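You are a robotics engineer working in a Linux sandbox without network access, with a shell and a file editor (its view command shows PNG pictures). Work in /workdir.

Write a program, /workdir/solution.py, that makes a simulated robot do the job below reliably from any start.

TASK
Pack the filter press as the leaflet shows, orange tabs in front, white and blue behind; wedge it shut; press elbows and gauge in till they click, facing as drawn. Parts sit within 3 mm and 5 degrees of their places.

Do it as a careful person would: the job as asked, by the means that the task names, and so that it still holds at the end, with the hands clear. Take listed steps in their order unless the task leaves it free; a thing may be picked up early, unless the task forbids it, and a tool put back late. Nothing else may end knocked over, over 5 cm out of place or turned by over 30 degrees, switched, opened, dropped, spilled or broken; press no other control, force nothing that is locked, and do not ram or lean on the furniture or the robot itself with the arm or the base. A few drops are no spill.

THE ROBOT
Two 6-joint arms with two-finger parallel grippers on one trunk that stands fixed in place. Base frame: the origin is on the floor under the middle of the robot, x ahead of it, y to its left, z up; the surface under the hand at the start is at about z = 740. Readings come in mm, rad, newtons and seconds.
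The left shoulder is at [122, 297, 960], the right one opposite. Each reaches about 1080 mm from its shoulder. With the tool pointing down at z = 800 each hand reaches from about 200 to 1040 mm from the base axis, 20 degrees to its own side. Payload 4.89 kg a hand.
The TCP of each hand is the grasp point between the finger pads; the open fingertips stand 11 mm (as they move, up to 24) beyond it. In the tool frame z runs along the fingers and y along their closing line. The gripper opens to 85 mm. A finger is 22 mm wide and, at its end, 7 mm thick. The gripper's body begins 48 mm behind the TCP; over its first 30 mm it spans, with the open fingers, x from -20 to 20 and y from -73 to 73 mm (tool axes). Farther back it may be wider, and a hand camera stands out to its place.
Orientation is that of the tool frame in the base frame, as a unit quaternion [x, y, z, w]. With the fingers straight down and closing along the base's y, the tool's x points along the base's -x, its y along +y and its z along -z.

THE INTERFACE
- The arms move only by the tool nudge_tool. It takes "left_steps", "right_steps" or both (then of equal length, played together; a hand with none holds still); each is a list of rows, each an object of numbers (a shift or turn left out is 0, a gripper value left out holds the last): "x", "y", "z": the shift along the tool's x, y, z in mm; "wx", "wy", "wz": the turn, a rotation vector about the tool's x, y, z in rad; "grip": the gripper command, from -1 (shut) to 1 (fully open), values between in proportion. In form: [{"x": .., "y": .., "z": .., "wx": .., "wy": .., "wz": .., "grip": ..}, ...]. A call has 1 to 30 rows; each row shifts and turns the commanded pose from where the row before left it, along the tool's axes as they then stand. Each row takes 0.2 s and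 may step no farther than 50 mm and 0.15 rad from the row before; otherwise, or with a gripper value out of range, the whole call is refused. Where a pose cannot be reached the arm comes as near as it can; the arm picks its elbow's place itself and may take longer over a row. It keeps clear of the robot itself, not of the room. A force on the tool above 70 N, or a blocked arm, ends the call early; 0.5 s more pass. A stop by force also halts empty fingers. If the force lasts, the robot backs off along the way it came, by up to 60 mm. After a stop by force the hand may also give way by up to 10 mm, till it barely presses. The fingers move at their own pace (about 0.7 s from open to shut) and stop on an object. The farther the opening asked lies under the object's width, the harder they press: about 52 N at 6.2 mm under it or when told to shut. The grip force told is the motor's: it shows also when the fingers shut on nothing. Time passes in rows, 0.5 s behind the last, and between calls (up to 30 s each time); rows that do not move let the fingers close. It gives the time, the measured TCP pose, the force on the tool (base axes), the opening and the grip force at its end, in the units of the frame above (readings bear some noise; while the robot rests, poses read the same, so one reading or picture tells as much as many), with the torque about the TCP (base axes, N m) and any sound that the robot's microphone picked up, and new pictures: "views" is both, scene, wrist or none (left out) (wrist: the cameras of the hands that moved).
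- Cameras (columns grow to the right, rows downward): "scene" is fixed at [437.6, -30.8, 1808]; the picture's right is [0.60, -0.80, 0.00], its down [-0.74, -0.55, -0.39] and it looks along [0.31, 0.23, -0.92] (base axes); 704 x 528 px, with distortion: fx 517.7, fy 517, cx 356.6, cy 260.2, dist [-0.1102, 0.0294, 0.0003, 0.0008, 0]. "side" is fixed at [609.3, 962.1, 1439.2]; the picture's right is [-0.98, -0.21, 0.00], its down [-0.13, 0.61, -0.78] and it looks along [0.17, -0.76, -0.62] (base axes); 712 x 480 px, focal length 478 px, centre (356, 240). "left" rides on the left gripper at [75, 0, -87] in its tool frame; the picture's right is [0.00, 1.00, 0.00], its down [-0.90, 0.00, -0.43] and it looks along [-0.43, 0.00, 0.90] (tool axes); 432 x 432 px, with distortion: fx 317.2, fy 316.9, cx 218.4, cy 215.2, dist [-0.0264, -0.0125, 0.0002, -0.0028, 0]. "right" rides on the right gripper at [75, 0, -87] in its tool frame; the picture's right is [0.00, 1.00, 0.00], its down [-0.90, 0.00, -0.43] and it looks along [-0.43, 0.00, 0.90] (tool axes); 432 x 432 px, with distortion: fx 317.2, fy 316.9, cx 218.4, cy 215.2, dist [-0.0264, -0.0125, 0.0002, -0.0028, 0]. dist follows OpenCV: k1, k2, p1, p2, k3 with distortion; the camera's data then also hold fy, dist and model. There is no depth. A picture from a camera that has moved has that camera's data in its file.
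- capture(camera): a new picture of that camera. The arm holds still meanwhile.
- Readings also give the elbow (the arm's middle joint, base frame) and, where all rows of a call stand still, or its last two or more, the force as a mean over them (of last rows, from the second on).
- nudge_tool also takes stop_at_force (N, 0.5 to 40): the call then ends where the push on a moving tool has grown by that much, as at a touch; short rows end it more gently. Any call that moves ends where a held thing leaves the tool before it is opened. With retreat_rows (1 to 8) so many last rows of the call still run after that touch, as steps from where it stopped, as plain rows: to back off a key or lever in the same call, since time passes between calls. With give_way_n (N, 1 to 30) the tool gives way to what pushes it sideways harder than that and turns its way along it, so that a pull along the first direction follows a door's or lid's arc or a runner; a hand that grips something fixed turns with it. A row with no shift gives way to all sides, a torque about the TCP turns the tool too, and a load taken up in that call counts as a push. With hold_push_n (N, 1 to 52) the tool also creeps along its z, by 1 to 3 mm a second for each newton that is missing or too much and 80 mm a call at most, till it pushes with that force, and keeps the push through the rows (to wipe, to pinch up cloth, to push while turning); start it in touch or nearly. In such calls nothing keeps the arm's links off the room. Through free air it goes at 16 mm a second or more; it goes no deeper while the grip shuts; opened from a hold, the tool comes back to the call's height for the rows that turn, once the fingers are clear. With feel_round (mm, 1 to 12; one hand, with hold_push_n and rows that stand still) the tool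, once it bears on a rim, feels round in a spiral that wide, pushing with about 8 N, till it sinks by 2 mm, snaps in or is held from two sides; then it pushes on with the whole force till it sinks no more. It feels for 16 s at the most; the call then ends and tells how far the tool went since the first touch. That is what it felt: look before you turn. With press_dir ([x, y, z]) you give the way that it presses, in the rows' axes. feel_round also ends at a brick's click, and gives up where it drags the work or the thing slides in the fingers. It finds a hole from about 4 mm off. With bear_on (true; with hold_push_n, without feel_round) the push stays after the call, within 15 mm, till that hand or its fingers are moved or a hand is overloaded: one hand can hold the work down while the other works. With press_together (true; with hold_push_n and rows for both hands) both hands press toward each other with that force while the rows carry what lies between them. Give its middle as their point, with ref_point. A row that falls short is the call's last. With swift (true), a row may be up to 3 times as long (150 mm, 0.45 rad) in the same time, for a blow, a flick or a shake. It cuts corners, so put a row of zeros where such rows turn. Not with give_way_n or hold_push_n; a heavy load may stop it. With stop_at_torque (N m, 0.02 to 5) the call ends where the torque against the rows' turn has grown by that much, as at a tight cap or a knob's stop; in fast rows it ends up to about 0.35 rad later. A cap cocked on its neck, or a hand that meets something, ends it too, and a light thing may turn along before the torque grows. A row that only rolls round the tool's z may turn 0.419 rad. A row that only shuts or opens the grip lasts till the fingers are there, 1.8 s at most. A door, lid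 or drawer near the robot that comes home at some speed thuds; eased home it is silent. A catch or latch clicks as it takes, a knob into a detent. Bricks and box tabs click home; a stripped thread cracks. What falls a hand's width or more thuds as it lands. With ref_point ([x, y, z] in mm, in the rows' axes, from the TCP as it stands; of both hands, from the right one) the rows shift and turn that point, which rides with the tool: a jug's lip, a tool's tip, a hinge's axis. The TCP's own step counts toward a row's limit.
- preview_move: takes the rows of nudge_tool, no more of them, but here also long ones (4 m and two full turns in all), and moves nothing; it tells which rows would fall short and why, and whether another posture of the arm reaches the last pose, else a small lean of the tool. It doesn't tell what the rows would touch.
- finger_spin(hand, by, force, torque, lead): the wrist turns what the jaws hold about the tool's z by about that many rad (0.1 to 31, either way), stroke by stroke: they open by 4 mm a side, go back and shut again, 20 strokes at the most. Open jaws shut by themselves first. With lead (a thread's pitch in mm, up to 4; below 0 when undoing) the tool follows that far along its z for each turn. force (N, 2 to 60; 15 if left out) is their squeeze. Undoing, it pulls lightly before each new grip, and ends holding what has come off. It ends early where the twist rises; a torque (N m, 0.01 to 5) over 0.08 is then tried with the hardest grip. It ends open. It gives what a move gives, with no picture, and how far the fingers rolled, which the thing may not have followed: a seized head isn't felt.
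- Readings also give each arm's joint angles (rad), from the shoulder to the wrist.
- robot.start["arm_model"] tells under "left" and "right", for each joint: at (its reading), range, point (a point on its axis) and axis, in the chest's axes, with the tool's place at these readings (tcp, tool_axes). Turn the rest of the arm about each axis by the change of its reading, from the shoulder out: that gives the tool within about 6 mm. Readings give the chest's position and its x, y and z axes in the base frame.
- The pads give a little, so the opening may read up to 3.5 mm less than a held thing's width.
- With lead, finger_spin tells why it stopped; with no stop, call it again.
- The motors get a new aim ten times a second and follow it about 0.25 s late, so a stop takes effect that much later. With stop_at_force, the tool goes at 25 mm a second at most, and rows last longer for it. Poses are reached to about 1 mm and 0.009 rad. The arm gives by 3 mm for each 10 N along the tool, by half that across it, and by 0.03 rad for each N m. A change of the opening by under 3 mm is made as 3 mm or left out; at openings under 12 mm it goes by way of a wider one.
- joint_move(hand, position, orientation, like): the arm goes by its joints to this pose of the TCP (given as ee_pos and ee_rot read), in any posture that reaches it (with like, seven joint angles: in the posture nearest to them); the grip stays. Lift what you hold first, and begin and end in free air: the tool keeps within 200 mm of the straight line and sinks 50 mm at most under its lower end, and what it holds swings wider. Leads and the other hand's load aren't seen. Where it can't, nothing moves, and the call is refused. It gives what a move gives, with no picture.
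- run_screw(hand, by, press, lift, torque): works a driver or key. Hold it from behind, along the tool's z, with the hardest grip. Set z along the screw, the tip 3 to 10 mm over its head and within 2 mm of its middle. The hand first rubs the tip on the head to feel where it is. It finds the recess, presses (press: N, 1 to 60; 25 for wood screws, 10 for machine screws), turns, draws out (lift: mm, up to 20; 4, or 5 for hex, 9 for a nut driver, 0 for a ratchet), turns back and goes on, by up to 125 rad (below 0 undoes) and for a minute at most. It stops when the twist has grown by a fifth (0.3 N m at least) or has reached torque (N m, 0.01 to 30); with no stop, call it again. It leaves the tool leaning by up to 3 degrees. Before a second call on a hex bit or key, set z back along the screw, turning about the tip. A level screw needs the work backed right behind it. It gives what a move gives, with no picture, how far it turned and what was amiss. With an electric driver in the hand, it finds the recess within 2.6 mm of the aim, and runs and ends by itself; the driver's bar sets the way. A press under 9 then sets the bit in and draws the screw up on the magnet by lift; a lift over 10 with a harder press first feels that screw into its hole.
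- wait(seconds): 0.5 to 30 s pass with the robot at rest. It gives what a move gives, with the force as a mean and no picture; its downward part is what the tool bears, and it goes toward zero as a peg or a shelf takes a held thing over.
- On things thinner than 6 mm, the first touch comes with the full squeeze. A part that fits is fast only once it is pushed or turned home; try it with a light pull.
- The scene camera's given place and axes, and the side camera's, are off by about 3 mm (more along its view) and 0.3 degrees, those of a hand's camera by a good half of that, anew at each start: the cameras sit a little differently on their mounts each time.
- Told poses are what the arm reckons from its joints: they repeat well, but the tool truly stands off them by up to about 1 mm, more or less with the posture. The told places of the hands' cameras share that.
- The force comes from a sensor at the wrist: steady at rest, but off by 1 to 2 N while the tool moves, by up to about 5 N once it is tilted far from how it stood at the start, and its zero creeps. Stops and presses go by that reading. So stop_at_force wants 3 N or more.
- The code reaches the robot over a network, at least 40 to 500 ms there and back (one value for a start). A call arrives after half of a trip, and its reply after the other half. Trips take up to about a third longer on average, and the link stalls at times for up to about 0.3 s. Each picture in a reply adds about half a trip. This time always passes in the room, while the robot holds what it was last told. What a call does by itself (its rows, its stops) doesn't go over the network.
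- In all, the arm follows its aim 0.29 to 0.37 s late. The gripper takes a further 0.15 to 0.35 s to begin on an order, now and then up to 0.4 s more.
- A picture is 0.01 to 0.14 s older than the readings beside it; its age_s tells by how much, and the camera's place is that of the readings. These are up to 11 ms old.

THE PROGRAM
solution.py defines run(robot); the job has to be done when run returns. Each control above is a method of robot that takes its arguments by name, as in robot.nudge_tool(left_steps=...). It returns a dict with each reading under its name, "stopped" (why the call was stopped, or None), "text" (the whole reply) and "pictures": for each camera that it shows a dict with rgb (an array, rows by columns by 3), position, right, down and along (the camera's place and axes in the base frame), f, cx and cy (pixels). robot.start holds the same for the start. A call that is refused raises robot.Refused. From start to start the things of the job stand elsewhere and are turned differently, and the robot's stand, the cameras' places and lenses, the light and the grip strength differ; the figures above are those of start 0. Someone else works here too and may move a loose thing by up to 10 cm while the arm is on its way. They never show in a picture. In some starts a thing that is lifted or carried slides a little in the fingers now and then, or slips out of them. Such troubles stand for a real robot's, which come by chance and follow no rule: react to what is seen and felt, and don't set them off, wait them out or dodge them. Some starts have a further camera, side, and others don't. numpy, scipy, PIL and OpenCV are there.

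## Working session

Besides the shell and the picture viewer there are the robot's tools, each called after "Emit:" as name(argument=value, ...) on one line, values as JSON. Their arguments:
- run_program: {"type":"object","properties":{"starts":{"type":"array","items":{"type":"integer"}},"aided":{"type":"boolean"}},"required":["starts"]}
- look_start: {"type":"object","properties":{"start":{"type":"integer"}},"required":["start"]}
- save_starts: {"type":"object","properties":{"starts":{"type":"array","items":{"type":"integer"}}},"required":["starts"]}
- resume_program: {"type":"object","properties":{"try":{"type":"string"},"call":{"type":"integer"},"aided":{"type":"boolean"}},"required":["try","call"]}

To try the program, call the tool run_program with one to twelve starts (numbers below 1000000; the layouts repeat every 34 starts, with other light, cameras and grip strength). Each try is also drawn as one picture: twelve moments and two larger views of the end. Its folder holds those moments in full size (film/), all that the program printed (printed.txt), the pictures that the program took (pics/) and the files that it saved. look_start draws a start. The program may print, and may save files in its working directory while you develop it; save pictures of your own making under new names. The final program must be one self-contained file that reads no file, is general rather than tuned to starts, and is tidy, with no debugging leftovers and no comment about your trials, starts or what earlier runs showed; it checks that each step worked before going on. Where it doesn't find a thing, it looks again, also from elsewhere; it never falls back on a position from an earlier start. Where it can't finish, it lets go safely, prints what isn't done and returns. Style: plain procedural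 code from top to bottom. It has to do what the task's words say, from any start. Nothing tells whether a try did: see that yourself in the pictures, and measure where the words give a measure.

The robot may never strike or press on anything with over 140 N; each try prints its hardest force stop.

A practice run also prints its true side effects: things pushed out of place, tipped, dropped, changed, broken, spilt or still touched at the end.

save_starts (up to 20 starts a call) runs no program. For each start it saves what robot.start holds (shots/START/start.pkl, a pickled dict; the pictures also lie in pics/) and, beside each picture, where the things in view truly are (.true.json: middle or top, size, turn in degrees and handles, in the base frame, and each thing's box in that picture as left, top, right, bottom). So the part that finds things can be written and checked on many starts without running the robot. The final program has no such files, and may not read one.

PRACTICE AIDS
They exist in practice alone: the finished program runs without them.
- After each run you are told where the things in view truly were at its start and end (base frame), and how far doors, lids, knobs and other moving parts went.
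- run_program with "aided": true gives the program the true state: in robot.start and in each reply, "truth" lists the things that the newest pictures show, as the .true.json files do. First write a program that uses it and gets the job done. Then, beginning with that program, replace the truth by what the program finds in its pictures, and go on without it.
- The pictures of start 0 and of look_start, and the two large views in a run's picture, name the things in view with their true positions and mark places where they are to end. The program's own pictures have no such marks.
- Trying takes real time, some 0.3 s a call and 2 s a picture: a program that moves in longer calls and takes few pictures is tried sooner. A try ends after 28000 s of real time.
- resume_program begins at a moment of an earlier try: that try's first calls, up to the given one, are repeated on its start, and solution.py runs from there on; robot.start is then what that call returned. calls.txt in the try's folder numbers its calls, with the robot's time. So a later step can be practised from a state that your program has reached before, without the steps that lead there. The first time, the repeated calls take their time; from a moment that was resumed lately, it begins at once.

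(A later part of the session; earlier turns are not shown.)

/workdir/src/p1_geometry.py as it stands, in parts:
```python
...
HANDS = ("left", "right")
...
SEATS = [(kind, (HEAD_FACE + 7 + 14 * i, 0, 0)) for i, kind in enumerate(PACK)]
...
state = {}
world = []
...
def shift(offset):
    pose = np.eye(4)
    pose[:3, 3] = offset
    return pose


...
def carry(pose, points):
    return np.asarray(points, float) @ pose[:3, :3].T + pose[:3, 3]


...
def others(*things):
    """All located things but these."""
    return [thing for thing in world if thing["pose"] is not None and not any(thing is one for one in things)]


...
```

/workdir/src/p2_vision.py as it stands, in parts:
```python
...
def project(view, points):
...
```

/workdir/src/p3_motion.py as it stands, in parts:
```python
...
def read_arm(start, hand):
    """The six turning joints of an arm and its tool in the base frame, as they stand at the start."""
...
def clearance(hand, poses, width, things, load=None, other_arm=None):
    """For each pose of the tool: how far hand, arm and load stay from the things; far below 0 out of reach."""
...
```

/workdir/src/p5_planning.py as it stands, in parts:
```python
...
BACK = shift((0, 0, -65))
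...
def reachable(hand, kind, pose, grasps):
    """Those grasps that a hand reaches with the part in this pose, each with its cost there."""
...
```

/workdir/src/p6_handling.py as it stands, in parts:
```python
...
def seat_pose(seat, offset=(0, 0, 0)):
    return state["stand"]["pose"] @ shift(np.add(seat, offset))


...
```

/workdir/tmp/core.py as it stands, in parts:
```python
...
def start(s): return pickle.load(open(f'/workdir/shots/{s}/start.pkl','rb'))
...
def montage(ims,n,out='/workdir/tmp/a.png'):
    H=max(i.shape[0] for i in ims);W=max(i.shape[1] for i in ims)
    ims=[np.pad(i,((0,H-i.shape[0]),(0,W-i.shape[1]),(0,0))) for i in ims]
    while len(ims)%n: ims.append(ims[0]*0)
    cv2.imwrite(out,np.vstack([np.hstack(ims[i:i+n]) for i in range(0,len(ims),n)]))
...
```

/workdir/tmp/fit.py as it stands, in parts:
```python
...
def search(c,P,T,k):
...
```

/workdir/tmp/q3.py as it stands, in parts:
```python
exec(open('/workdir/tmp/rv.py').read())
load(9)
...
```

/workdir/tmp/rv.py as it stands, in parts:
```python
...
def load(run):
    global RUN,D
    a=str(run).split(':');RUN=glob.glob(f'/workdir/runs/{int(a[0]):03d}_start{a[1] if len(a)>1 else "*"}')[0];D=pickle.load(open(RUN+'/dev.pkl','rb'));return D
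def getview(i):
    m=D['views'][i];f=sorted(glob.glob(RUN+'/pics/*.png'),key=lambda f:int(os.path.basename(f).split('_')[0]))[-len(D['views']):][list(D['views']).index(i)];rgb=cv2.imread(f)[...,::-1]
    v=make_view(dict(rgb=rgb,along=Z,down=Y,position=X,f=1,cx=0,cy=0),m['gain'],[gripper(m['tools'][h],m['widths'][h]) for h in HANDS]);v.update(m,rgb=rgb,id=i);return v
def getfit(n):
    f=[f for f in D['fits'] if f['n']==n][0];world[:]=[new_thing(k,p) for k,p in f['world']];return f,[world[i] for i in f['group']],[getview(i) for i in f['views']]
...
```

```bash
cd /workdir; cat tmp/core.py; cat > tmp/leafcmp.py <<'E'
import sys; sys.argv=['x']
exec(open('/workdir/tmp/rv.py').read())
ims=[]
for s in range(1,7):
    load(f'11:{s}')
    if 'leaf' not in D: print(s,'none'); continue
    i,P=D['leaf']; v=getview(i)
    u,w=np.meshgrid(np.linspace(-210,210,630),np.linspace(1,0,445))
    pts=np.stack([u,w*148.5+2,w*257.2-1],-1)
    best=None
    px=project(v,carry(P,pts.reshape(-1,3))).reshape(445,630,2).astype(np.float32)
    im=cv2.remap(np.ascontiguousarray(v['rgb'][...,::-1]),px,None,cv2.INTER_CUBIC)
    ims.append(cv2.putText(im,str(s),(4,14),0,.5,(0,0,255),1))
montage(ims,3)
E
python3 tmp/leafcmp.py
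```

```text
import glob,pickle,json,os,time,sys
for _f in sorted(glob.glob('/workdir/src/p[0-9]_*.py')): exec(compile(open(_f).read(),_f,'exec'))
np.set_printoptions(precision=2,suppress=True,linewidth=160)
def start(s): return pickle.load(open(f'/workdir/shots/{s}/start.pkl','rb'))
def tool_of(r,h):
    T=shift(r[h+'_ee_pos']);T[:3,:3]=Rotation.from_quat(r[h+'_ee_rot']).as_matrix();return T
def overlay(view,rgb,group,sc=2,crop=None,text='',rot=True):
    im=np.ascontiguousarray(rgb[...,::-1]);uv=project(view,visible_edges(view,group)[0])
    if crop:
        c=project(view,middle(group[0])[None])[0]
        o=np.clip(c-crop/2,0,np.array(im.shape[1::-1])-crop).astype(int);im=im[o[1]:o[1]+crop,o[0]:o[0]+crop];uv=uv-o
    im=cv2.resize(im,None,fx=sc,fy=sc,interpolation=cv2.INTER_CUBIC)
    for u in uv: cv2.circle(im,tuple(int(a) for a in np.round((u+.5)*sc-.5)),1,(255,0,255),-1)
    if rot and rgb.shape[0]==432: im=np.ascontiguousarray(im[::-1,::-1])
    return cv2.putText(im,text,(4,14),0,.5,(0,255,255),1)
def montage(ims,n,out='/workdir/tmp/a.png'):
    H=max(i.shape[0] for i in ims);W=max(i.shape[1] for i in ims)
    ims=[np.pad(i,((0,H-i.shape[0]),(0,W-i.shape[1]),(0,0))) for i in ims]
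    while len(ims)%n: ims.append(ims[0]*0)
    cv2.imwrite(out,np.vstack([np.hstack(ims[i:i+n]) for i in range(0,len(ims),n)]))
def yaw_of(T): return np.degrees(np.arctan2(T[1,0],T[0,0]))
def truth(s):
    th={}
    for c in ['scene','side','left','right']:
        f=f'/workdir/shots/{s}/pics/000_{c}.true.json'
        if os.path.exists(f):
            for t in json.load(open(f))['things']: th[(t['name'],tuple(t['centre']))]=t
    return list(th.values())
```

View /workdir/tmp/a.png

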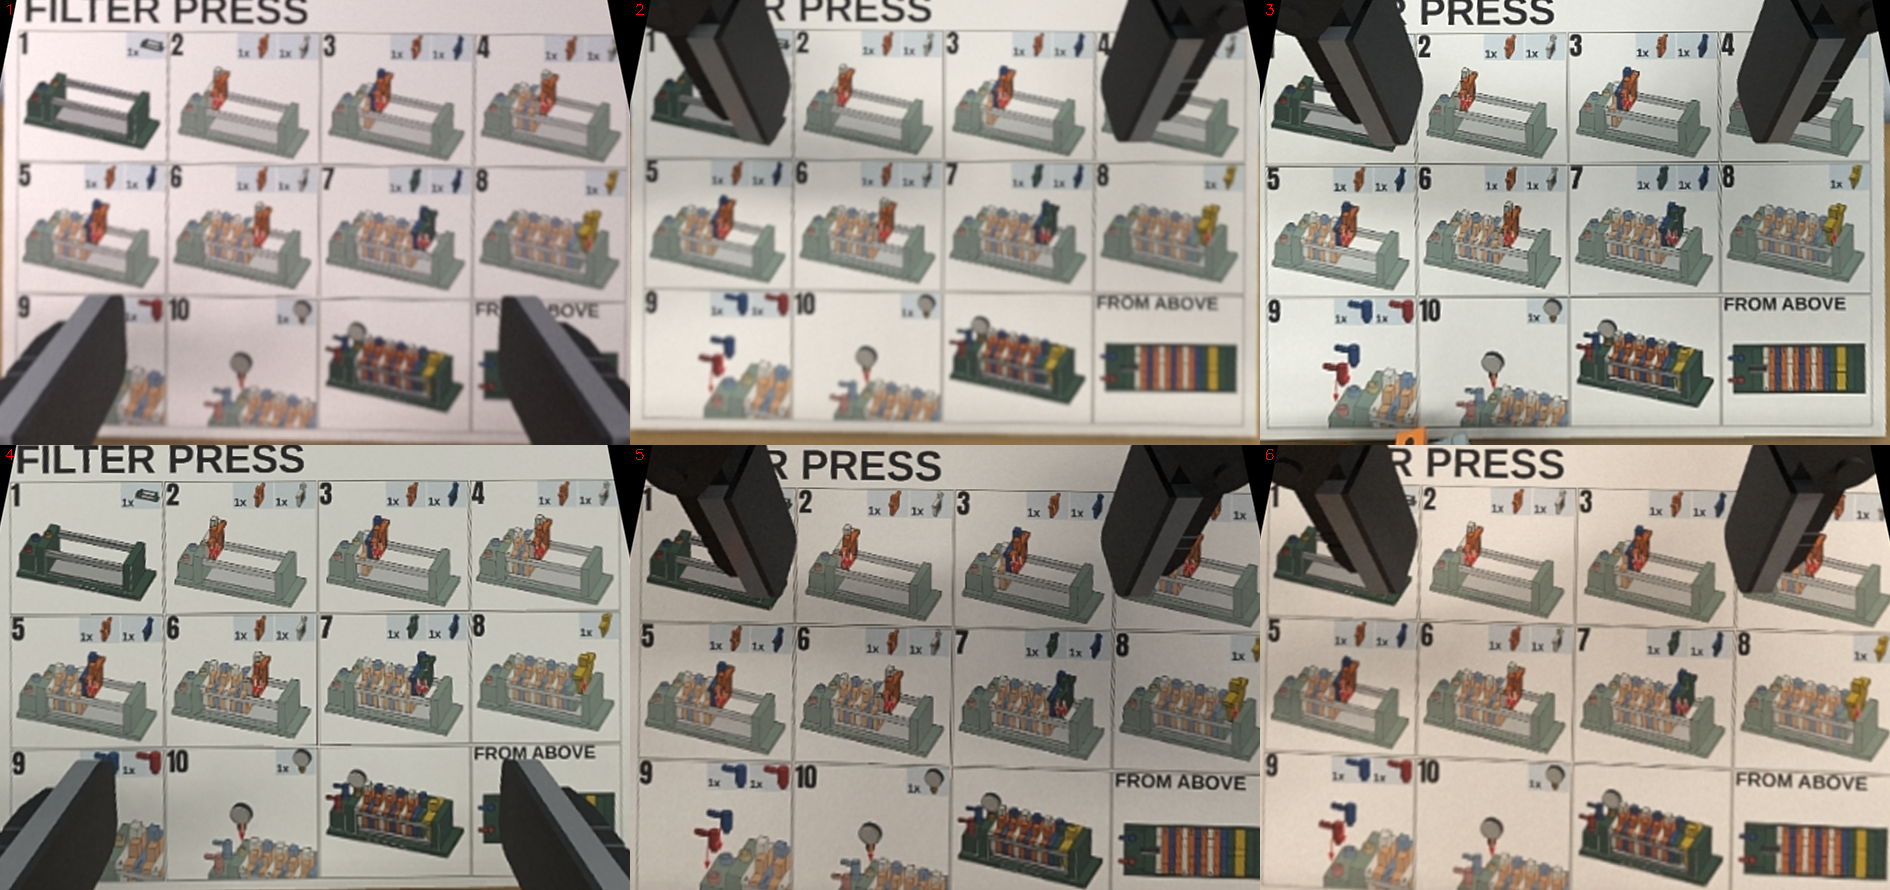

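```bash
cd /workdir; ls runs; ls runs/011_start5; grep -n "install gauge" runs/011_start5/log.txt; sed -n '/install gauge/,$p' runs/011_start5/log.txt | cut -c1-330
```

```text
003_start0
004_start0
005_start0
006_start0
007_start0
008_start17
009_start0
010_start0
011_start1
011_start2
011_start3
011_start4
011_start5
011_start6
calls.txt
dev.pkl
film
film.png
log.txt
pics
printed.txt
solution.py
721:[299   787s   34c] install gauge [-97,0,106]
[299   787s   34c] install gauge [-97,0,106]
[299   787s   34c]  pick_to_seat [gauge] [734.0, -14.2, 844.7] yaw 176.1 z [-0.0, -0.0, 1.0]
[299   787s   34c]   = [left,gauge,grasp(w17 o30 c0.0)]
[299   787s   34c]  take left gauge grasp(w17 o30 c0.0)
[299   787s   34c]   park right
[300   787s   35c]     > right 22  [277.4, -679.9, 1108.1] F [-0.5, 0.0, -0.3] w 85.2
[301   793s   35c]    > left 20  [557.8, 203.7, 828.8] F [-0.5, 0.8, 0.5] w 29.6
[302   798s   35c]   photo left
[302   798s   35c]   #199 track bar [v302] 0.91 moved [-7.8, 0.3, 0.0] [-0.0, 0.0, -0.1] -> [537.2, 354.1, 739.9] yaw 90.2 z [-0.0, -0.0, 1.0]
[302   798s   35c]   #200 track gauge [v302] 0.9 moved [0.4, 0.0, 0.1] [-0.2, 0.1, 0.0] -> [552.2, 202.1, 747.0] yaw 99.3 z [0.99, 0.16, -0.01]
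[302   798s   35c]   close_on left gauge grasp(w17 o30 c0.0)
[303   798s   35c]     > left 2  [555.9, 202.8, 814.9] F [0.7, 0.3, 0.4] w 29.6
[304   800s   35c]     > left 11 {'stop_at_force': 7} [555.4, 203.2, 764.8] F [-0.2, 0.6, 0.6] w 29.6
[305   803s   35c]     > left 1  [555.3, 203.2, 764.8] F [0.1, 0.5, 0.8] w 16.8
[306   804s   35c]    > left 9 {'stop_at_force': 15} [555.2, 203.5, 809.7] F [0.3, 0.4, 0.1] w 16.8
[307   807s   35c]   photo left
[307   807s   35c]   #201 track gauge [v307] 0.85 moved [0.2, 0.1, 0.5] [0.2, 0.5, 0.7] -> [552.6, 202.5, 792.0] yaw 99.9 z [0.99, 0.17, -0.02]
[307   807s   35c]  hand_over left gauge [734.0, -14.2, 844.7] yaw 176.1 z [-0.0, -0.0, 1.0]
[308   807s   35c]    > left 17  [545.5, 183.5, 885.6] F [1.0, 1.7, -0.8] w 16.8
[309   812s   35c]    > right 30  [528.8, 13.6, 975.9] F [0.8, -0.7, -0.2] w 29.9
[310   819s   35c]    > right 7  [545.5, 89.6, 955.1] F [1.2, -1.2, -0.6] w 29.9
[311   821s   35c]   photo left
[312   821s   35c]   photo right
[312   821s   36c]   #202 track gauge [v311,v312] 0.8 moved [0.4, 1.8, -1.1] [-0.3, 0.3, -0.1] -> [545.4, 174.7, 871.7] yaw 0.9 z [0.01, -0.7, 0.71]
[312   821s   36c]   close_on right gauge grasp(w16.4 o29.4 c0.0)
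[313   821s   36c]     > right 2  [545.9, 102.6, 945.1] F [0.9, -1.5, 0.0] w 29.9
[314   822s   36c]     > right 10 {'stop_at_force': 7} [546.0, 137.1, 910.0] F [1.5, -1.7, 0.0] w 29.9
[315   825s   36c]     > right 1  [545.9, 136.8, 909.8] F [1.2, -2.3, 0.3] w 16.0
[315   827s   36c]   let_go left
[316   827s   36c]     > left 1  [545.5, 183.8, 885.8] F [1.0, 1.2, -0.6] w 30.4
[317   828s   36c]     > left 14 {'stop_at_force': 15} [545.1, 229.2, 931.3] F [1.1, 0.7, 0.0] w 30.4
[318   832s   36c]   photo left
[319   832s   36c]   photo right
[319   832s   36c]   #203 track gauge [v318,v319] 0.81 moved [-0.4, -0.2, -0.1] [1.2, -0.8, 0.3] -> [545.3, 175.6, 872.3] yaw 0.6 z [-0.01, -0.72, 0.7]
[319   832s   36c]   = True
[319   832s   36c]  press_in right gauge [-97,0,106]
[319   832s   36c]   park left
[320   832s   36c]     > left 16  [276.8, 680.4, 1106.8] F [0.7, 0.0, 0.1] w 29.9
[321   836s   36c]    > right 30  [733.0, -14.7, 923.6] F [-0.5, -0.6, -0.2] w 16.0
[322   843s   36c]   photo right
[322   843s   36c]   #204 track gauge [v322] 0.79 moved [-2.3, -0.0, 1.3] [0.4, 15.6, 0.1] -> [742.8, -15.3, 872.0] yaw 176.3 z [-0.27, 0.02, 0.96]
[322   843s   36c]   #205 track stand [v322] 0.83 moved [-0.6, 0.0, -0.1] [0.0, -0.0, -0.1] -> [637.8, -7.7, 738.6] yaw 176.0 z [0.0, -0.0, 1.0]
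[323   843s   36c]    > right 4  [739.4, -15.2, 922.1] F [-0.9, -1.4, 0.1] w 16.0
[324   845s   36c]    > right 13 {'stop_at_force': 4} [739.2, -15.2, 907.1] F [-0.6, -1.4, 1.7] w 16.0 stopped in row 11 (right hand): the force on the tool changed by as much as was asked; the commanded pose now lies on the row's line, as far along as the tool got
[325   848s   36c]    > right 3 {'hold_push_n': 52, 'feel_round': 4} [737.5, -17.5, 899.2] F [-1.9, -0.7, 3.2] w 16.0 the right tool went since the first touch: [-1.8, -2.3, -8.0] stopped in row 3 (right hand): it sank and bears again, or is held from two sides; the commanded pose is now the measured one
[325   855s   36c]   let_go right
[326   855s   36c]     > right 1  [737.6, -17.4, 898.0] F [-0.7, -1.5, 1.0] w 29.6 heard: thud
[327   857s   36c]     > right 14 {'stop_at_force': 15} [757.3, -20.5, 959.9] F [-1.2, -1.6, 0.0] w 29.6
[327   860s   36c]  is_seated right gauge [-97,0,106]
[328   860s   36c]   photo right
[328   860s   36c]   #206 track stand [v328] 0.67 moved [0.8, 0.4, 0.0] [-0.0, -0.0, 0.2] -> [636.9, -8.0, 738.6] yaw 176.2 z [0.0, -0.0, 1.0]
[328   860s   37c]   look pts 190 [gauge]
[329   860s   37c]     > left 21  [653.2, 0.6, 937.2] F [2.0, -0.4, -0.5] w 84.8
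[330   866s   37c]    photo left
[330   866s   37c]   #207 track gauge [v328,v330] 0.18 moved [2.2, -3.9, -0.4] [-0.4, 0.2, 0.2] -> [731.8, -10.3, 844.2] yaw 176.4 z [-0.0, -0.01, 1.0]
[330   866s   37c]   = False
[330   866s   37c] park left
[331   866s   37c]   > left 21  [279.0, 680.5, 1108.3] F [0.1, 0.2, 0.2] w 84.8
[331   871s   37c] park right
[332   871s   37c]   > right 22  [276.9, -679.1, 1105.4] F [0.0, -0.5, 0.4] w 29.6
[332   876s   37c] end {'left': np.float64(0.98), 'right': np.float64(0.97)}
```

```bash
cd /workdir; sed -n '/install red/,/install blue/p' runs/011_start6/log.txt | cut -c1-400 | tail -32; echo; sed -n '/install white/,$p' runs/011_start2/log.txt | cut -c1-250 | head -40
```

```text
[238   639s   26c]   close_on left red elbow grasp(w16.8 o29.8 c0.0)
[239   639s   26c]     > left 2  [462.7, -13.1, 944.4] F [0.3, -1.7, -0.5] w 31.2
[240   641s   26c]     > left 11 {'stop_at_force': 7} [463.1, -47.7, 909.1] F [0.0, -1.6, -0.2] w 31.2
[241   644s   26c]     > left 1  [463.2, -48.1, 909.3] F [0.6, -3.0, 1.6] w 17.2
[241   646s   26c]   let_go right
[242   646s   26c]     > right 1  [463.4, -87.8, 893.6] F [2.2, 1.3, 0.9] w 30.0
[243   648s   26c]     > right 14 {'stop_at_force': 15} [463.2, -134.5, 937.7] F [3.1, 1.7, 0.3] w 30.0
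[244   651s   26c]   photo right
[245   651s   26c]   photo left
[245   651s   26c]   #185 track red elbow [v244,v245] 0.82 moved [0.5, -0.2, -0.9] [0.3, 0.2, 1.1] -> [463.1, -73.4, 883.1] yaw -171.5 z [-0.01, 0.71, 0.7]
[245   651s   26c]   = True
[245   651s   26c]  press_in left red elbow [-137,-26,71]
[245   651s   26c]   park right
[246   651s   27c]     > right 24  [278.1, -680.8, 1109.6] F [0.2, 0.5, 0.1] w 30.0
[247   658s   27c]    > left 28  [448.0, 49.4, 871.6] F [0.6, -0.6, -0.3] w 16.8
[248   665s   27c]   photo left
[248   665s   27c]   #186 track red elbow [v248] 0.85 moved [0.2, 0.0, -0.9] [-0.4, 0.4, 0.2] -> [448.0, 48.7, 834.2] yaw -13.4 z [0.01, 0.01, 1.0]
[249   665s   27c]    > left 2  [448.0, 49.4, 872.5] F [1.0, -0.3, -0.5] w 16.8
[250   667s   27c]    > left 13 {'stop_at_force': 4} [448.9, 48.1, 853.8] F [2.4, -2.3, -1.6] w 16.8 stopped in row 13 (left hand): the force on the tool changed by as much as was asked; the commanded pose now lies on the row's line, as far along as the tool got
[251   670s   27c]    > left 3 {'hold_push_n': 52, 'feel_round': 4} [449.5, 47.6, 848.7] F [5.4, 4.1, 5.8] w 16.8 the left tool went since the first touch: [0.6, -0.7, -0.2]
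[251   689s   27c]   let_go left
[252   689s   27c]     > left 1  [449.5, 47.6, 848.7] F [0.7, -0.3, -0.7] w 30.0
[253   691s   27c]     > left 13 {'stop_at_force': 15} [449.1, 47.2, 910.4] F [0.3, -0.6, -1.2] w 30.4
[253   694s   27c]  is_seated left red elbow [-137,-26,71]
[254   694s   27c]   photo left
[254   694s   27c]   #187 track stand [v254] 0.83 moved [0.7, -1.2, 0.1] [0.0, 0.0, 0.1] -> [588.7, 41.0, 739.2] yaw -13.3 z [0.0, 0.0, 1.0]
[254   694s   27c]   look pts 190 [red elbow]
[255   694s   27c]     > left 20  [435.4, 11.3, 926.8] F [0.3, 0.7, -1.9] w 84.8
[256   700s   27c]    photo left
[256   700s   27c]   #188 track red elbow [v254,v256] 0.85 moved [-0.1, -0.6, 1.9] [0.2, -0.0, 3.5] -> [449.3, 47.5, 812.2] yaw -9.9 z [-0.0, -0.0, 1.0]
[256   700s   27c]   = True
[256   700s   27c] install blue elbow [-137,26,71]

[ 32    79s   11c] install white plate [-78.0,0,0]
[ 32    79s   11c]  pick_to_seat [white plate,white plate,white plate] [758.1, 128.2, 739.3] yaw -87.1 z [0.0, -0.0, 1.0]
[ 32    79s   13c]   = [right,white plate,grasp(w18 o31 c0.3)]
[ 32    79s   13c]  take right white plate grasp(w18 o31 c0.3)
[ 32    79s   13c]   park left
[ 33    79s   13c]     > left 23  [278.1, 678.7, 1110.2] F [0.8, -0.3, -0.1] w 85.1
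[ 34    85s   13c]    > right 12  [803.1, -337.2, 927.4] F [-0.4, 0.8, 0.2] w 30.7
[ 35    89s   13c]   photo right
[ 35    89s   13c]   #69 track plate rack [v35] 0.79 moved [0.1, -1.0, -0.0] [0.0, 0.0, -0.1] -> [808.0, -278.2, 741.2] yaw 68.2 z [-0.0, -0.0, 1.0]
[ 35    89s   13c]   #70 track white plate [v35] 0.78 moved [-0.3, 0.2, -0.1] [0.0, 0.3, -0.1] -> [793.8, -312.5, 740.6] yaw -111.9 z [-0.0, -0.01, 1.0]
[ 35    89s   13c]   #71 track white plate [v35] 0.67 moved [0.4, -0.2, -0.1] [-0.1, -0.6, -0.2] -> [793.9, -312.0, 740.7] yaw 68.0 z [-0.01, -0.01, 1.0]
[ 35    89s   13c]   close_on right white plate grasp(w18 o31 c0.3)
[ 36    89s   13c]     > right 2  [805.5, -335.0, 912.4] F [-0.4, 0.0, -0.1] w 30.7
[ 37    90s   13c]     > right 11 {'stop_at_force': 7} [809.0, -326.6, 863.1] F [-0.6, 0.0, -0.4] w 30.7
[ 38    93s   13c]     > right 1  [809.0, -326.6, 863.2] F [-0.5, 0.3, -0.3] w 18.1
[ 39    95s   13c]    > right 22 {'stop_at_force': 15} [808.7, -326.8, 972.8] F [0.3, 0.8, -1.1] w 18.1
[ 39   100s   13c]  hang right white plate [-78.0,0,0]
[ 39   100s   13c]   park left
[ 40   100s   13c]    > right 13  [777.6, 118.1, 971.9] F [0.1, 0.2, -1.3] w 18.1
[ 41   104s   13c]   photo right
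[ 41   104s   13c]   #72 track white plate [v41] 0.87 moved [-0.2, -0.4, -2.3] [-0.2, 1.0, 0.2] -> [756.6, 125.0, 847.0] yaw -87.0 z [0.01, -0.02, 1.0]
[ 41   104s   13c]   #73 track stand [v41] 0.66 moved [-1.6, -0.0, -0.0] [-0.0, -0.0, -0.3] -> [761.9, 51.8, 739.3] yaw -87.4 z [0.0, -0.0, 1.0]
[ 41   104s   13c]   #74 track frame rack [v41] 0.71 moved [3.9, -3.8, 0.1] [0.0, -0.0, -0.2] -> [794.9, 365.9, 739.9] yaw 109.8 z [0.0, -0.0, 1.0]
[ 41   104s   13c]   #75 track bar [v41] 0.81 moved [0.7, -1.0, 0.0] [0.0, 0.0, -0.2] -> [639.0, 311.4, 740.0] yaw 89.8 z [-0.0, 0.0, 1.0]
[ 41   104s   13c]  hand_over right white plate [758.4, 129.8, 739.3] yaw -87.4 z [0.0, -0.0, 1.0]
[ 41   104s   14c]   = False
[ 41   104s   14c]  lay_down right white plate [758.4, 129.8, 739.3] yaw -87.4 z [0.0, -0.0, 1.0]
[ 41   104s   14c]   !! there is no place to put the white plate down
[ 41   104s   14c]  hand_over right white plate [758.4, 129.8, 739.3] yaw -87.4 z [0.0, -0.0, 1.0]
[ 41   104s   14c]   = False
[ 41   104s   14c]  lay_down right white plate [758.4, 129.8, 739.3] yaw -87.4 z [0.0, -0.0, 1.0]
[ 41   104s   14c]   !! there is no place to put the white plate down
[ 41   104s   14c]  hand_over right white plate [758.4, 129.8, 739.3] yaw -87.4 z [0.0, -0.0, 1.0]
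[ 41   104s   14c]   = False
[ 41   104s   14c]  lay_down right white plate [758.4, 129.8, 739.3] yaw -87.4 z [0.0, -0.0, 1.0]
[ 41   104s   15c]   !! there is no place to put the white plate down
[ 41   104s   15c]  hand_over right white plate [758.4, 129.8, 739.3] yaw -87.4 z [0.0, -0.0, 1.0]
[ 41   104s   15c]   = False
[ 41   104s   15c]  lay_down right white plate [758.4, 129.8, 739.3] yaw -87.4 z [0.0, -0.0, 1.0]
[ 41   104s   15c]   !! there is no place to put the white plate down
```

```bash
cd /workdir; python3 tmp/rv.py 11:5 203 204 v328 v330; grep -n "feel_round" runs/01[01]*/log.txt | cut -c1-330 | sed 's/the commanded pose is now the measured one//; s/{.hold_push_n.*4}//'
```

```text
runs/010_start0/log.txt:643:[248   703s   31c]    > right 3  [664.8, -11.5, 834.9] F [-2.2, -2.5, 4.8] w 16.8 the right tool went since the first touch: [-0.7, 0.0, -14.9] heard: snap stopped in row 3 (right hand): it sank and bears again, or is held from two sides; the commanded pose is now t
runs/010_start0/log.txt:698:[278   785s   35c]    > right 3  [612.9, -7.3, 834.6] F [-3.4, -1.5, 4.1] w 16.8 the right tool went since the first touch: [-0.3, -0.1, -13.5] heard: snap stopped in row 3 (right hand): it sank and bears again, or is held from two sides; the commanded pose is now t
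runs/010_start0/log.txt:753:[308   866s   38c]    > right 3  [642.1, 31.1, 899.6] F [-2.2, -2.2, 1.5] w 16.1 the right tool went since the first touch: [0.0, -0.7, -1.6] heard: snap stopped in row 3 (right hand): it sank and bears again, or is held from two sides; the commanded pose is now the
runs/011_start1/log.txt:638:[252   628s   24c]    > right 3  [611.2, 39.4, 834.5] F [-3.2, 0.0, 3.8] w 16.8 the right tool went since the first touch: [0.2, -0.3, -18.2] heard: snap stopped in row 3 (right hand): it sank and bears again, or is held from two sides; the commanded pose is now the
runs/011_start1/log.txt:695:[282   700s   28c]    > right 3  [645.7, 78.2, 834.6] F [-4.4, -2.0, 4.2] w 16.8 the right tool went since the first touch: [0.0, 1.1, -19.7] heard: snap stopped in row 3 (right hand): it sank and bears again, or is held from two sides; the commanded pose is now the
runs/011_start1/log.txt:758:[316   788s   32c]    > left 3  [658.0, 31.9, 900.0] F [-2.6, 2.6, 1.9] w 16.0 the left tool went since the first touch: [0.8, -0.8, -1.4] heard: snap stopped in row 3 (left hand): it sank and bears again, or is held from two sides; the commanded pose is now the mea
runs/011_start3/log.txt:649:[254   623s   29c]    > right 3  [463.3, 116.8, 843.5] F [-0.5, 0.1, 0.6] w 16.4 the right tool went since the first touch: [0.0, 0.9, -4.0] heard: snap stopped in row 3 (right hand): it sank and bears again, or is held from two sides; the commanded pose is now the 
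runs/011_start4/log.txt:644:[254   691s   27c]    > right 3  [705.3, 58.1, 834.9] F [-3.3, -1.4, 5.5] w 16.8 the right tool went since the first touch: [0.1, -0.2, -18.3] stopped in row 3 (right hand): it sank and bears again, or is held from two sides; the commanded pose is now the measured o
runs/011_start4/log.txt:701:[285   776s   31c]    > right 3  [757.3, 58.6, 834.6] F [-3.9, -2.8, 5.2] w 16.8 the right tool went since the first touch: [-0.3, -0.3, -12.9] heard: snap stopped in row 3 (right hand): it sank and bears again, or is held from two sides; the commanded pose is now t
runs/011_start4/log.txt:756:[315   856s   34c]    > left 3  [730.4, 18.2, 898.4] F [-2.6, 1.1, 2.3] w 16.0 the left tool went since the first touch: [-0.4, -0.2, -1.6] heard: snap stopped in row 3 (left hand): it sank and bears again, or is held from two sides; the commanded pose is now the me
runs/011_start5/log.txt:652:[261   676s   29c]    > right 3  [775.8, 9.4, 834.9] F [-1.5, 1.4, 5.1] w 16.8 the right tool went since the first touch: [-0.4, 0.2, -19.0] heard: snap stopped in row 3 (right hand): it sank and bears again, or is held from two sides; the commanded pose is now the 
runs/011_start5/log.txt:709:[294   764s   33c]    > right 3  [772.9, -42.4, 834.9] F [-1.5, 0.0, 4.4] w 16.8 the right tool went since the first touch: [0.3, 0.1, -13.6] heard: snap stopped in row 3 (right hand): it sank and bears again, or is held from two sides; the commanded pose is now the
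runs/011_start5/log.txt:765:[325   848s   36c]    > right 3  [737.5, -17.5, 899.2] F [-1.9, -0.7, 3.2] w 16.0 the right tool went since the first touch: [-1.8, -2.3, -8.0] stopped in row 3 (right hand): it sank and bears again, or is held from two sides; the commanded pose is now the measured 
runs/011_start6/log.txt:639:[251   670s   27c]    > left 3  [449.5, 47.6, 848.7] F [5.4, 4.1, 5.8] w 16.8 the left tool went since the first touch: [0.6, -0.7, -0.2]
runs/011_start6/log.txt:695:[283   771s   31c]    > left 3  [461.2, 98.4, 834.9] F [1.9, -0.3, 2.0] w 16.8 the left tool went since the first touch: [-0.1, 0.3, -19.3] heard: snap stopped in row 3 (left hand): it sank and bears again, or is held from two sides; the commanded pose is now the me
runs/011_start6/log.txt:750:[313   846s   34c]    > right 3  [494.3, 64.0, 899.4] F [-0.7, 1.1, 3.1] w 16.0 the right tool went since the first touch: [0.5, 0.4, -6.5] heard: snap stopped in row 3 (right hand): it sank and bears again, or is held from two sides; the commanded pose is now the m
```

View /workdir/tmp/a.png

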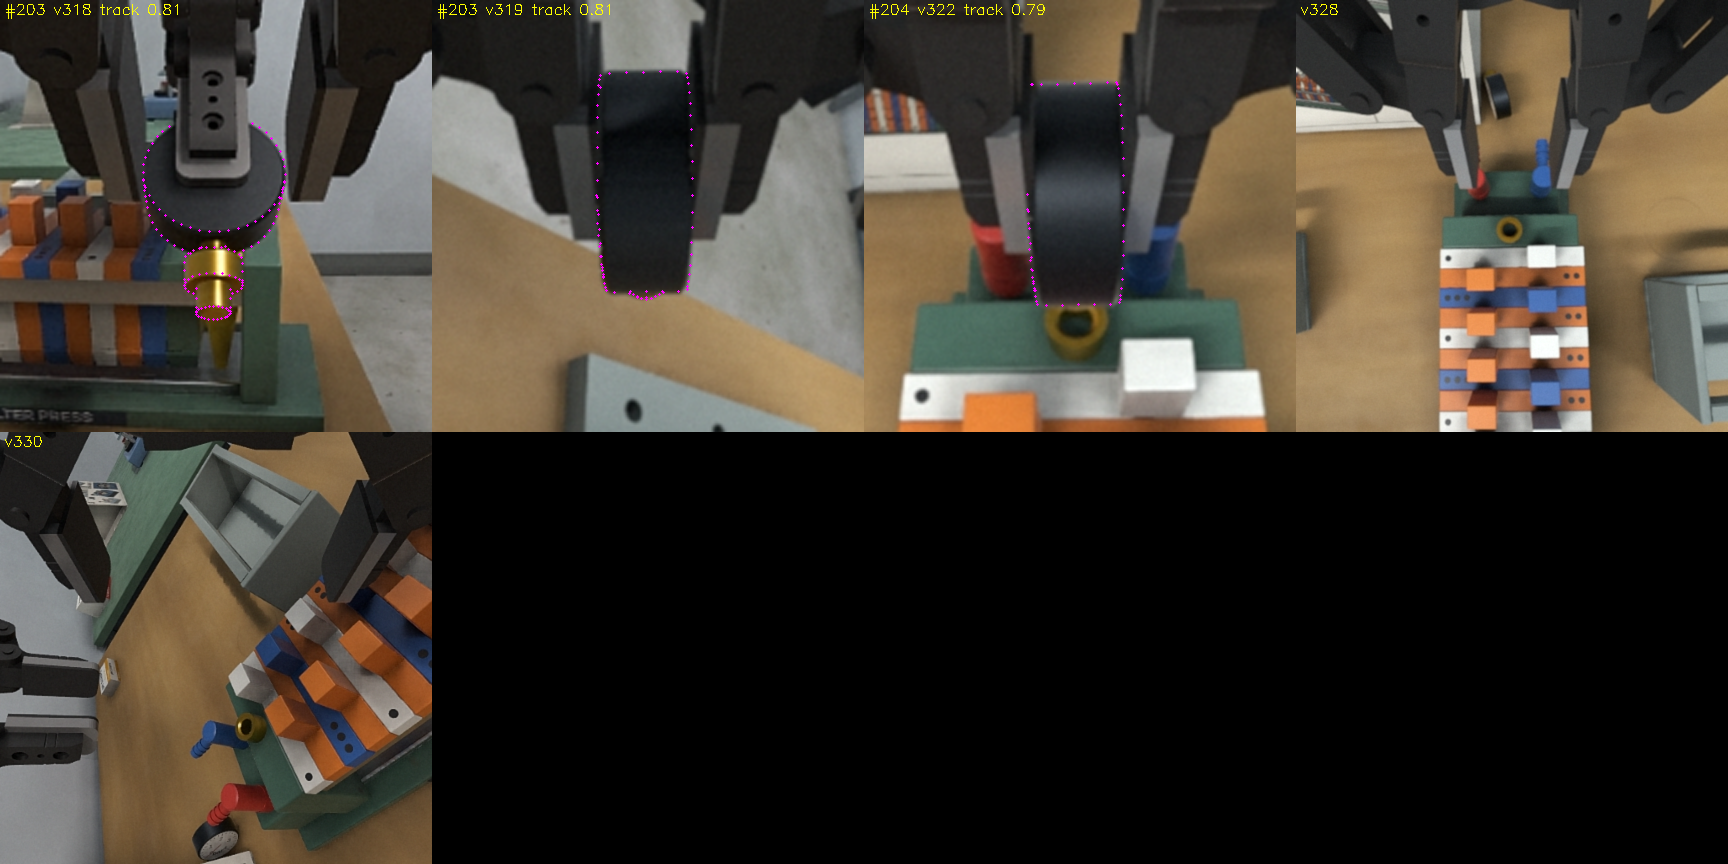

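```bash
cd /workdir; sed -n '/install blue elbow/,$p' runs/011_start3/log.txt | cut -c1-330 | sed -n '14,50p'; grep -c "not where\|missed\|met some" runs/011*/printed.txt; cat > tmp/slides.py <<'E'
import re,glob,sys
for f in sorted(glob.glob('/workdir/runs/0%s*/log.txt'%sys.argv[1])):
    L=open(f).read().split('\n');out=[];n=0
    for i,l in enumerate(L):
        if re.search(r'\] +hang ',l):
            n+=1
            for k in L[i:i+9]:
                m=re.search(r'track (\w+) ?\w* \[v\d+\] ([\d.]+) moved (\[.*?\]) (\[.*?\])',k)
                if m:
                    a,b=eval(m[3]),eval(m[4])
                    if max(map(abs,a))>1.3 or max(map(abs,b))>1.6: out.append(f'{n}{m[1][0]}:{a}{b}')
                    break
    print(f.split('/')[-2],*out)
E
python3 tmp/slides.py 1
```

```text
[266   659s   32c]    > left 9 {'stop_at_force': 15} [649.3, 71.6, 810.6] F [0.5, 0.1, -0.7] w 16.8
[267   661s   32c]   photo left
[267   661s   32c]   #201 track blue elbow [v267] 0.85 moved [0.3, 0.3, -0.2] [-2.3, 0.5, -0.7] -> [644.8, 74.3, 792.0] yaw -121.7 z [-0.85, 0.53, 0.05]
[267   661s   32c]  hand_over left blue elbow [516.0, 117.0, 810.3] yaw -90.3 z [0.0, -0.0, 1.0]
[268   661s   32c]    > left 27  [489.7, -246.0, 897.2] F [1.3, -0.6, 1.6] w 16.8
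[269   668s   32c]    > right 13  [489.5, -339.5, 948.7] F [-1.1, 1.8, -0.1] w 29.5
[270   671s   32c]   photo left
[271   671s   33c]   photo right
[271   671s   33c]   #202 track blue elbow [v270,v271] 0.76 moved [0.0, 0.8, 0.3] [2.9, -0.8, 0.8] -> [489.7, -261.0, 886.4] yaw 4.5 z [-0.01, -0.81, 0.58]
[271   671s   33c]   close_on right blue elbow grasp(w16.8 o29.8 c0.0)
[272   671s   33c]     > right 2  [488.5, -330.0, 936.9] F [-0.7, 2.2, 0.3] w 29.5
[273   672s   33c]     > right 11 {'stop_at_force': 7} [488.5, -289.8, 907.7] F [-1.4, 1.6, 0.1] w 29.3
[274   675s   33c]     > right 1  [488.8, -290.3, 907.6] F [-0.8, 0.7, 0.1] w 16.8
[274   677s   33c]   let_go left
[275   677s   33c]     > left 1  [489.6, -245.9, 897.5] F [1.4, -0.2, 1.8] w 30.0
[276   678s   33c]     > left 13 {'stop_at_force': 15} [490.2, -195.9, 938.1] F [1.7, -0.6, 1.6] w 30.0
[277   681s   33c]   photo left
[278   681s   33c]   photo right
[278   681s   33c]   #203 track blue elbow [v277,v278] 0.67 moved [0.2, -0.3, 0.1] [-0.3, -0.1, 0.5] -> [489.8, -260.6, 887.0] yaw 4.9 z [-0.01, -0.81, 0.59]
[278   681s   33c]   = True
[278   681s   33c]  press_in right blue elbow [-137,26,71]
[278   681s   33c]   park left
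[279   681s   33c]     > left 30  [328.5, 587.3, 1103.0] F [0.6, -0.6, 0.3] w 30.0
[280   688s   33c]     > left 7  [279.7, 680.5, 1109.1] F [0.4, -0.4, 0.1] w 30.0
[281   691s   33c]    > right 30  [494.4, -215.8, 939.0] F [-1.3, 1.1, -0.7] w 0.0 heard: thud stopped in row 8 (right hand): the held thing left the tool; the commanded pose is now the measured one
[281   693s   33c]   !! the blue elbow slipped out of the fingers
[281   693s   33c]  find [blue elbow]
[281   693s   33c]   park left
[281   693s   33c]   park right
[282   693s   33c]     > right 15  [278.0, -680.3, 1109.0] F [0.3, 0.0, -0.1] w 0.0 heard: thud, thud, thud
[283   697s   33c]   photo scene
[283   697s   34c]   park left
[283   697s   34c]   park right
[284   697s   34c]   photo side
[284   697s   34c]   #204 seek blue elbow [v284] 0.29  -> [903.3, 357.3, 747.6] yaw 164.0 z [0.28, 0.96, -0.0]
[284   697s   34c]   #205 seek blue elbow [v284] 0.33  -> [534.5, 300.7, 747.6] yaw 75.3 z [0.97, -0.25, -0.0]
[284   697s   35c]   #206 seek blue elbow [v284] 0.32  -> [467.7, 295.5, 747.5] yaw 15.2 z [0.26, -0.96, 0.0]
runs/011_start1/printed.txt:0
runs/011_start2/printed.txt:0
runs/011_start3/printed.txt:0
runs/011_start4/printed.txt:0
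runs/011_start5/printed.txt:0
runs/011_start6/printed.txt:0
010_start0
011_start1 12f:[1.8, 0.1, -3.1][0.1, -2.8, -0.2]
011_start2 1w:[-0.2, -0.4, -2.3][-0.2, 1.0, 0.2]
011_start3 4o:[0.9, -0.2, -7.3][-0.1, -0.4, 0.1] 10o:[-0.7, -0.3, -2.9][-0.5, -1.0, -0.2]
011_start4 1w:[-0.3, 0.4, -2.4][0.6, 0.0, -0.1] 2o:[0.6, -0.2, -6.7][-0.1, 0.3, -0.1] 4o:[0.3, -0.6, -5.8][-0.7, -0.8, -0.1] 9w:[-0.7, -0.1, -7.1][-0.1, 0.0, 0.3] 12f:[0.4, 0.1, -5.5][-0.2, -3.3, 0.1]
011_start5 7b:[0.2, -0.0, -2.8][0.1, -0.0, -0.2]
011_start6 5w:[-1.3, 0.3, -3.1][0.4, -0.8, -0.1] 8o:[0.5, -0.3, -2.7][-0.6, -0.9, -0.4] 12f:[-0.4, -0.1, -6.7][-0.1, -0.1, -0.0]
```

View /workdir/runs/011_start3/film.png

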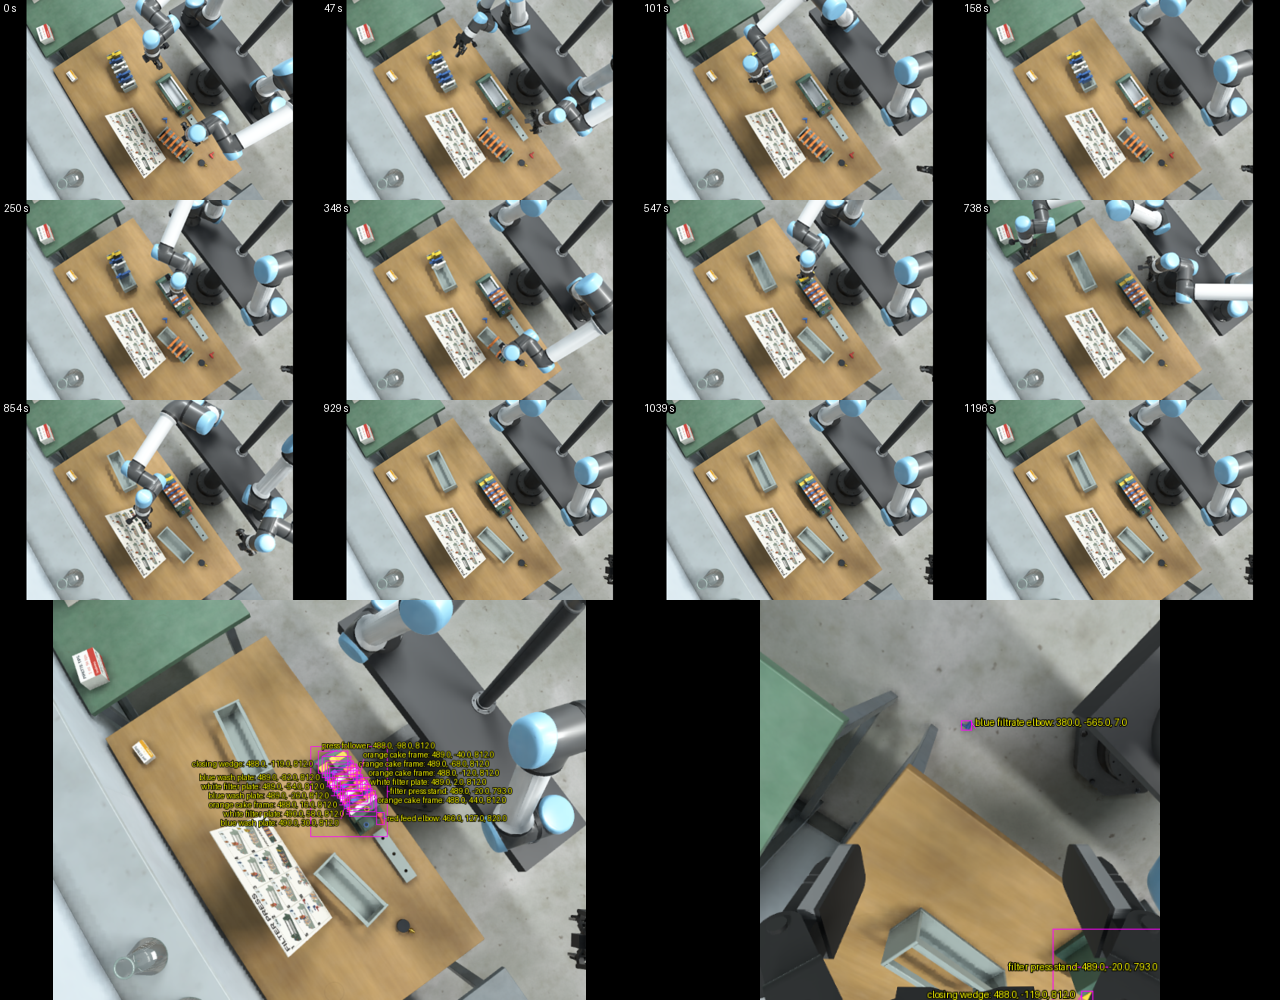

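```bash
cd /workdir; cat tmp/t6.py; cat > tmp/t7.py <<'E'
import sys; sys.argv=['x']
exec(open('/workdir/tmp/rv.py').read())
load('11:2'); f,g,vs=getfit(75); f2,_,_=getfit(75)
st=start(2); state.update(table=739.3,arms={h:read_arm(st,h) for h in HANDS},stand=world[0],top=D['top'])
part=world[[f for f in D['fits'] if f['n']==72][0]['group'][0]]
tool=vs[0]['tools']['right']; G=dict(pose=inv(part['pose'])@tool,width=18,opening=31,seats=True,cost=0)
goal=seat_pose(SEATS[0][1]); print(G['pose']); print(reachable('right','white plate',goal,[G]) and 'reach')
T=goal@G['pose']
for t in others(part):
    c=clearance('right',[T@shift(BACK[:3,3]*s) for s in (0,.25,.6,1)],31,[t]); c2=clearance('right',[T,shift(Z*33)@T,shift(Z*110)@T],18,[t])
    if min(c.min(),c2.min())<10: print(t['kind'],c,c2)
E
python3 tmp/t7.py
```

```text
exec(open('/workdir/tmp/core.py').read())
class R: pass
def setup(s):
    r=R();r.start=st=start(s);start_up(r);p=st['pictures']['scene'];g=wood_gain(p['rgb'])
    v=make_view(p,g,[gripper(state['tool'][h],85) for h in HANDS],2);state['top']=map_table(v);th=truth(s)
    f=f'/workdir/tmp/w{s}.pkl'
    if not os.path.exists(f):
        out={}
        S=[x for x in th if 'stand' in x['name']][0];world.append(new_thing('stand',shift((*S['centre'][:2],740))@turn(Z,S['yaw'])))
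        for kind in RACKS:
            m=[x for x in th if any(k in x['name'] for k in(('orange','follower') if 'frame' in kind else('plate','wedge')))]
            c=np.array([x['centre'][:2] for x in m]);d=c[np.argmax(c[:,1])]-c[np.argmin(c[:,1])];a=np.degrees(np.arctan2(d[1],d[0]))
            world.append(new_thing(kind,shift((*c.mean(0),740))@turn(Z,a)))
            for x in m:
                k=[k for k in PLATES if k.split()[0] in x['name']][0];world.append(new_thing(k,shift((*x['centre'][:2],740))@turn(Z,x['yaw'])))
        fit(world[:],[v],(10,10,3,.3,.3,.3));d=shift((*S['centre'][:2],740))@turn(Z,S['yaw'])@inv(world[0]['pose']);move_things(world,d);v['pose']=d@v['pose']
        vs=[v]
        for c in('side','left','right'):
            if c in st['pictures']:
                q=st['pictures'][c];g=wood_gain(q['rgb']);vs.append(make_view(q,np.ones(3) if g is None else g,v['hands'],2))
        for kind in('leaflet','bar','red elbow','blue elbow','gauge'):
            t=new_thing(kind);m=[x for x in th if 'elbow' in x['name'] and kind[:3] in x['name']]
            if m:
                t['pose']=shift((*m[0]['centre'][:2],740))@turn(Z,m[0]['yaw'])@rests(kind)[0];world.append(t);continue
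            res=[]
            for w in vs:
                for sp in blots(w,kind):
                    sc=seek(t,[w],sp,BLOTS[kind][3]);res.append((sc+.1*(w is v),t['pose']));t['pose']=None
                if res and max(e[0] for e in res)>.78: break
            if res:
                sc,t['pose']=max(res,key=lambda e:e[0])
                if sc>.65: world.append(t)
                else: print('weak',kind,round(sc,2))
        pickle.dump([(t['kind'],t['pose']) for t in world],open(f,'wb'))
    world[:]=[new_thing(k,p) for k,p in pickle.load(open(f,'rb'))];state['stand']=world[0]
    for t in world:
        if t['kind']=='leaflet': t['doubt']=15
def lean(T): return round(np.degrees(np.arccos(min(1,-T[2,2]))))
if __name__=='__main__':
  for s in map(int,sys.argv[1:]):
    setup(s);out='';t0=time.time();done=[]
    for kind,seat in SEATS:
        goal=state['stand']['pose']@shift(seat);parts=[t for t in world if t['kind']==kind and not any(t is d for d in done)]
        if not parts: out+=f' {kind}:absent';continue
        plan=pick_to_seat(parts,goal)
        if plan:
            h,part,g=plan;o=f'{h[0]}{lean(part["pose"]@g["pose"])}'
            if not can_seat(h,part,goal,g):
                tk=taking_grasp(g,seating_grasps(OTHER[h],part,goal),2.5);H=meeting_pose(h,part,g,tk[1]);o+=f'w{g["width"]:.0f}c{g["cost"]:.1f}>{lean(goal@tk[1]["pose"])}c{tk[1]["cost"]:.1f}'
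        else:
            part=parts[0];pk=any_pick(parts);o='!'+str([len(seating_grasps(h,part,goal)) for h in HANDS])
            if pk:
                o+=f'{pk[0][0]}{lean(part["pose"]@pk[2]["pose"])}w{pk[2]["width"]:.0f}'
                for i,pose in enumerate(itertools.islice(resting_places(pk[0],part,pk[2]),30)):
                    part['pose']=pose
                    if pick_to_seat([part],goal): o+=f'ok{i}';break
                else: o+='FAIL'
            else: o+='NOPICK'
        part['pose']=goal;done.append(part);out+=' '+('| ' if kind=='red elbow' else '')+o
    print(s,out,f'{time.time()-t0:.0f}s',flush=True)
[[  0.99  -0.    -0.15   5.76]
 [ -0.    -1.     0.    19.68]
 [ -0.15  -0.    -0.99 125.13]
 [  0.     0.     0.     1.  ]]
[]
stand [ 1.86 12.95 20.   20.  ] [  20.   20. -999.]
leaflet [20. 20. 20. 20.] [  20.   20. -999.]
frame rack [20. 20. 20. 20.] [  20.   20. -999.]
plate rack [20. 20. 20. 20.] [  20.   20. -999.]
bar [20. 20. 20. 20.] [  20.   20. -999.]
red elbow [20. 20. 20. 20.] [  20.   20. -999.]
blue elbow [20. 20. 20. 20.] [  20.   20. -999.]
gauge [20. 20. 20. 20.] [  20.   20. -999.]
orange frame [20. 20. 20. 20.] [  20.   20. -999.]
orange frame [20. 20. 20. 20.] [  20.   20. -999.]
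orange frame [20. 20. 20. 20.] [  20.   20. -999.]
orange frame [20. 20. 20. 20.] [  20.   20. -999.]
orange frame [20. 20. 20. 20.] [  20.   20. -999.]
follower [20. 20. 20. 20.] [  20.   20. -999.]
wedge [20. 20. 20. 20.] [  20.   20. -999.]
blue plate [20. 20. 20. 20.] [  20.   20. -999.]
white plate [20. 20. 20. 20.] [  20.   20. -999.]
blue plate [20. 20. 20. 20.] [  20.   20. -999.]
blue plate [20. 20. 20. 20.] [  20.   20. -999.]
white plate [20. 20. 20. 20.] [  20.   20. -999.]
```

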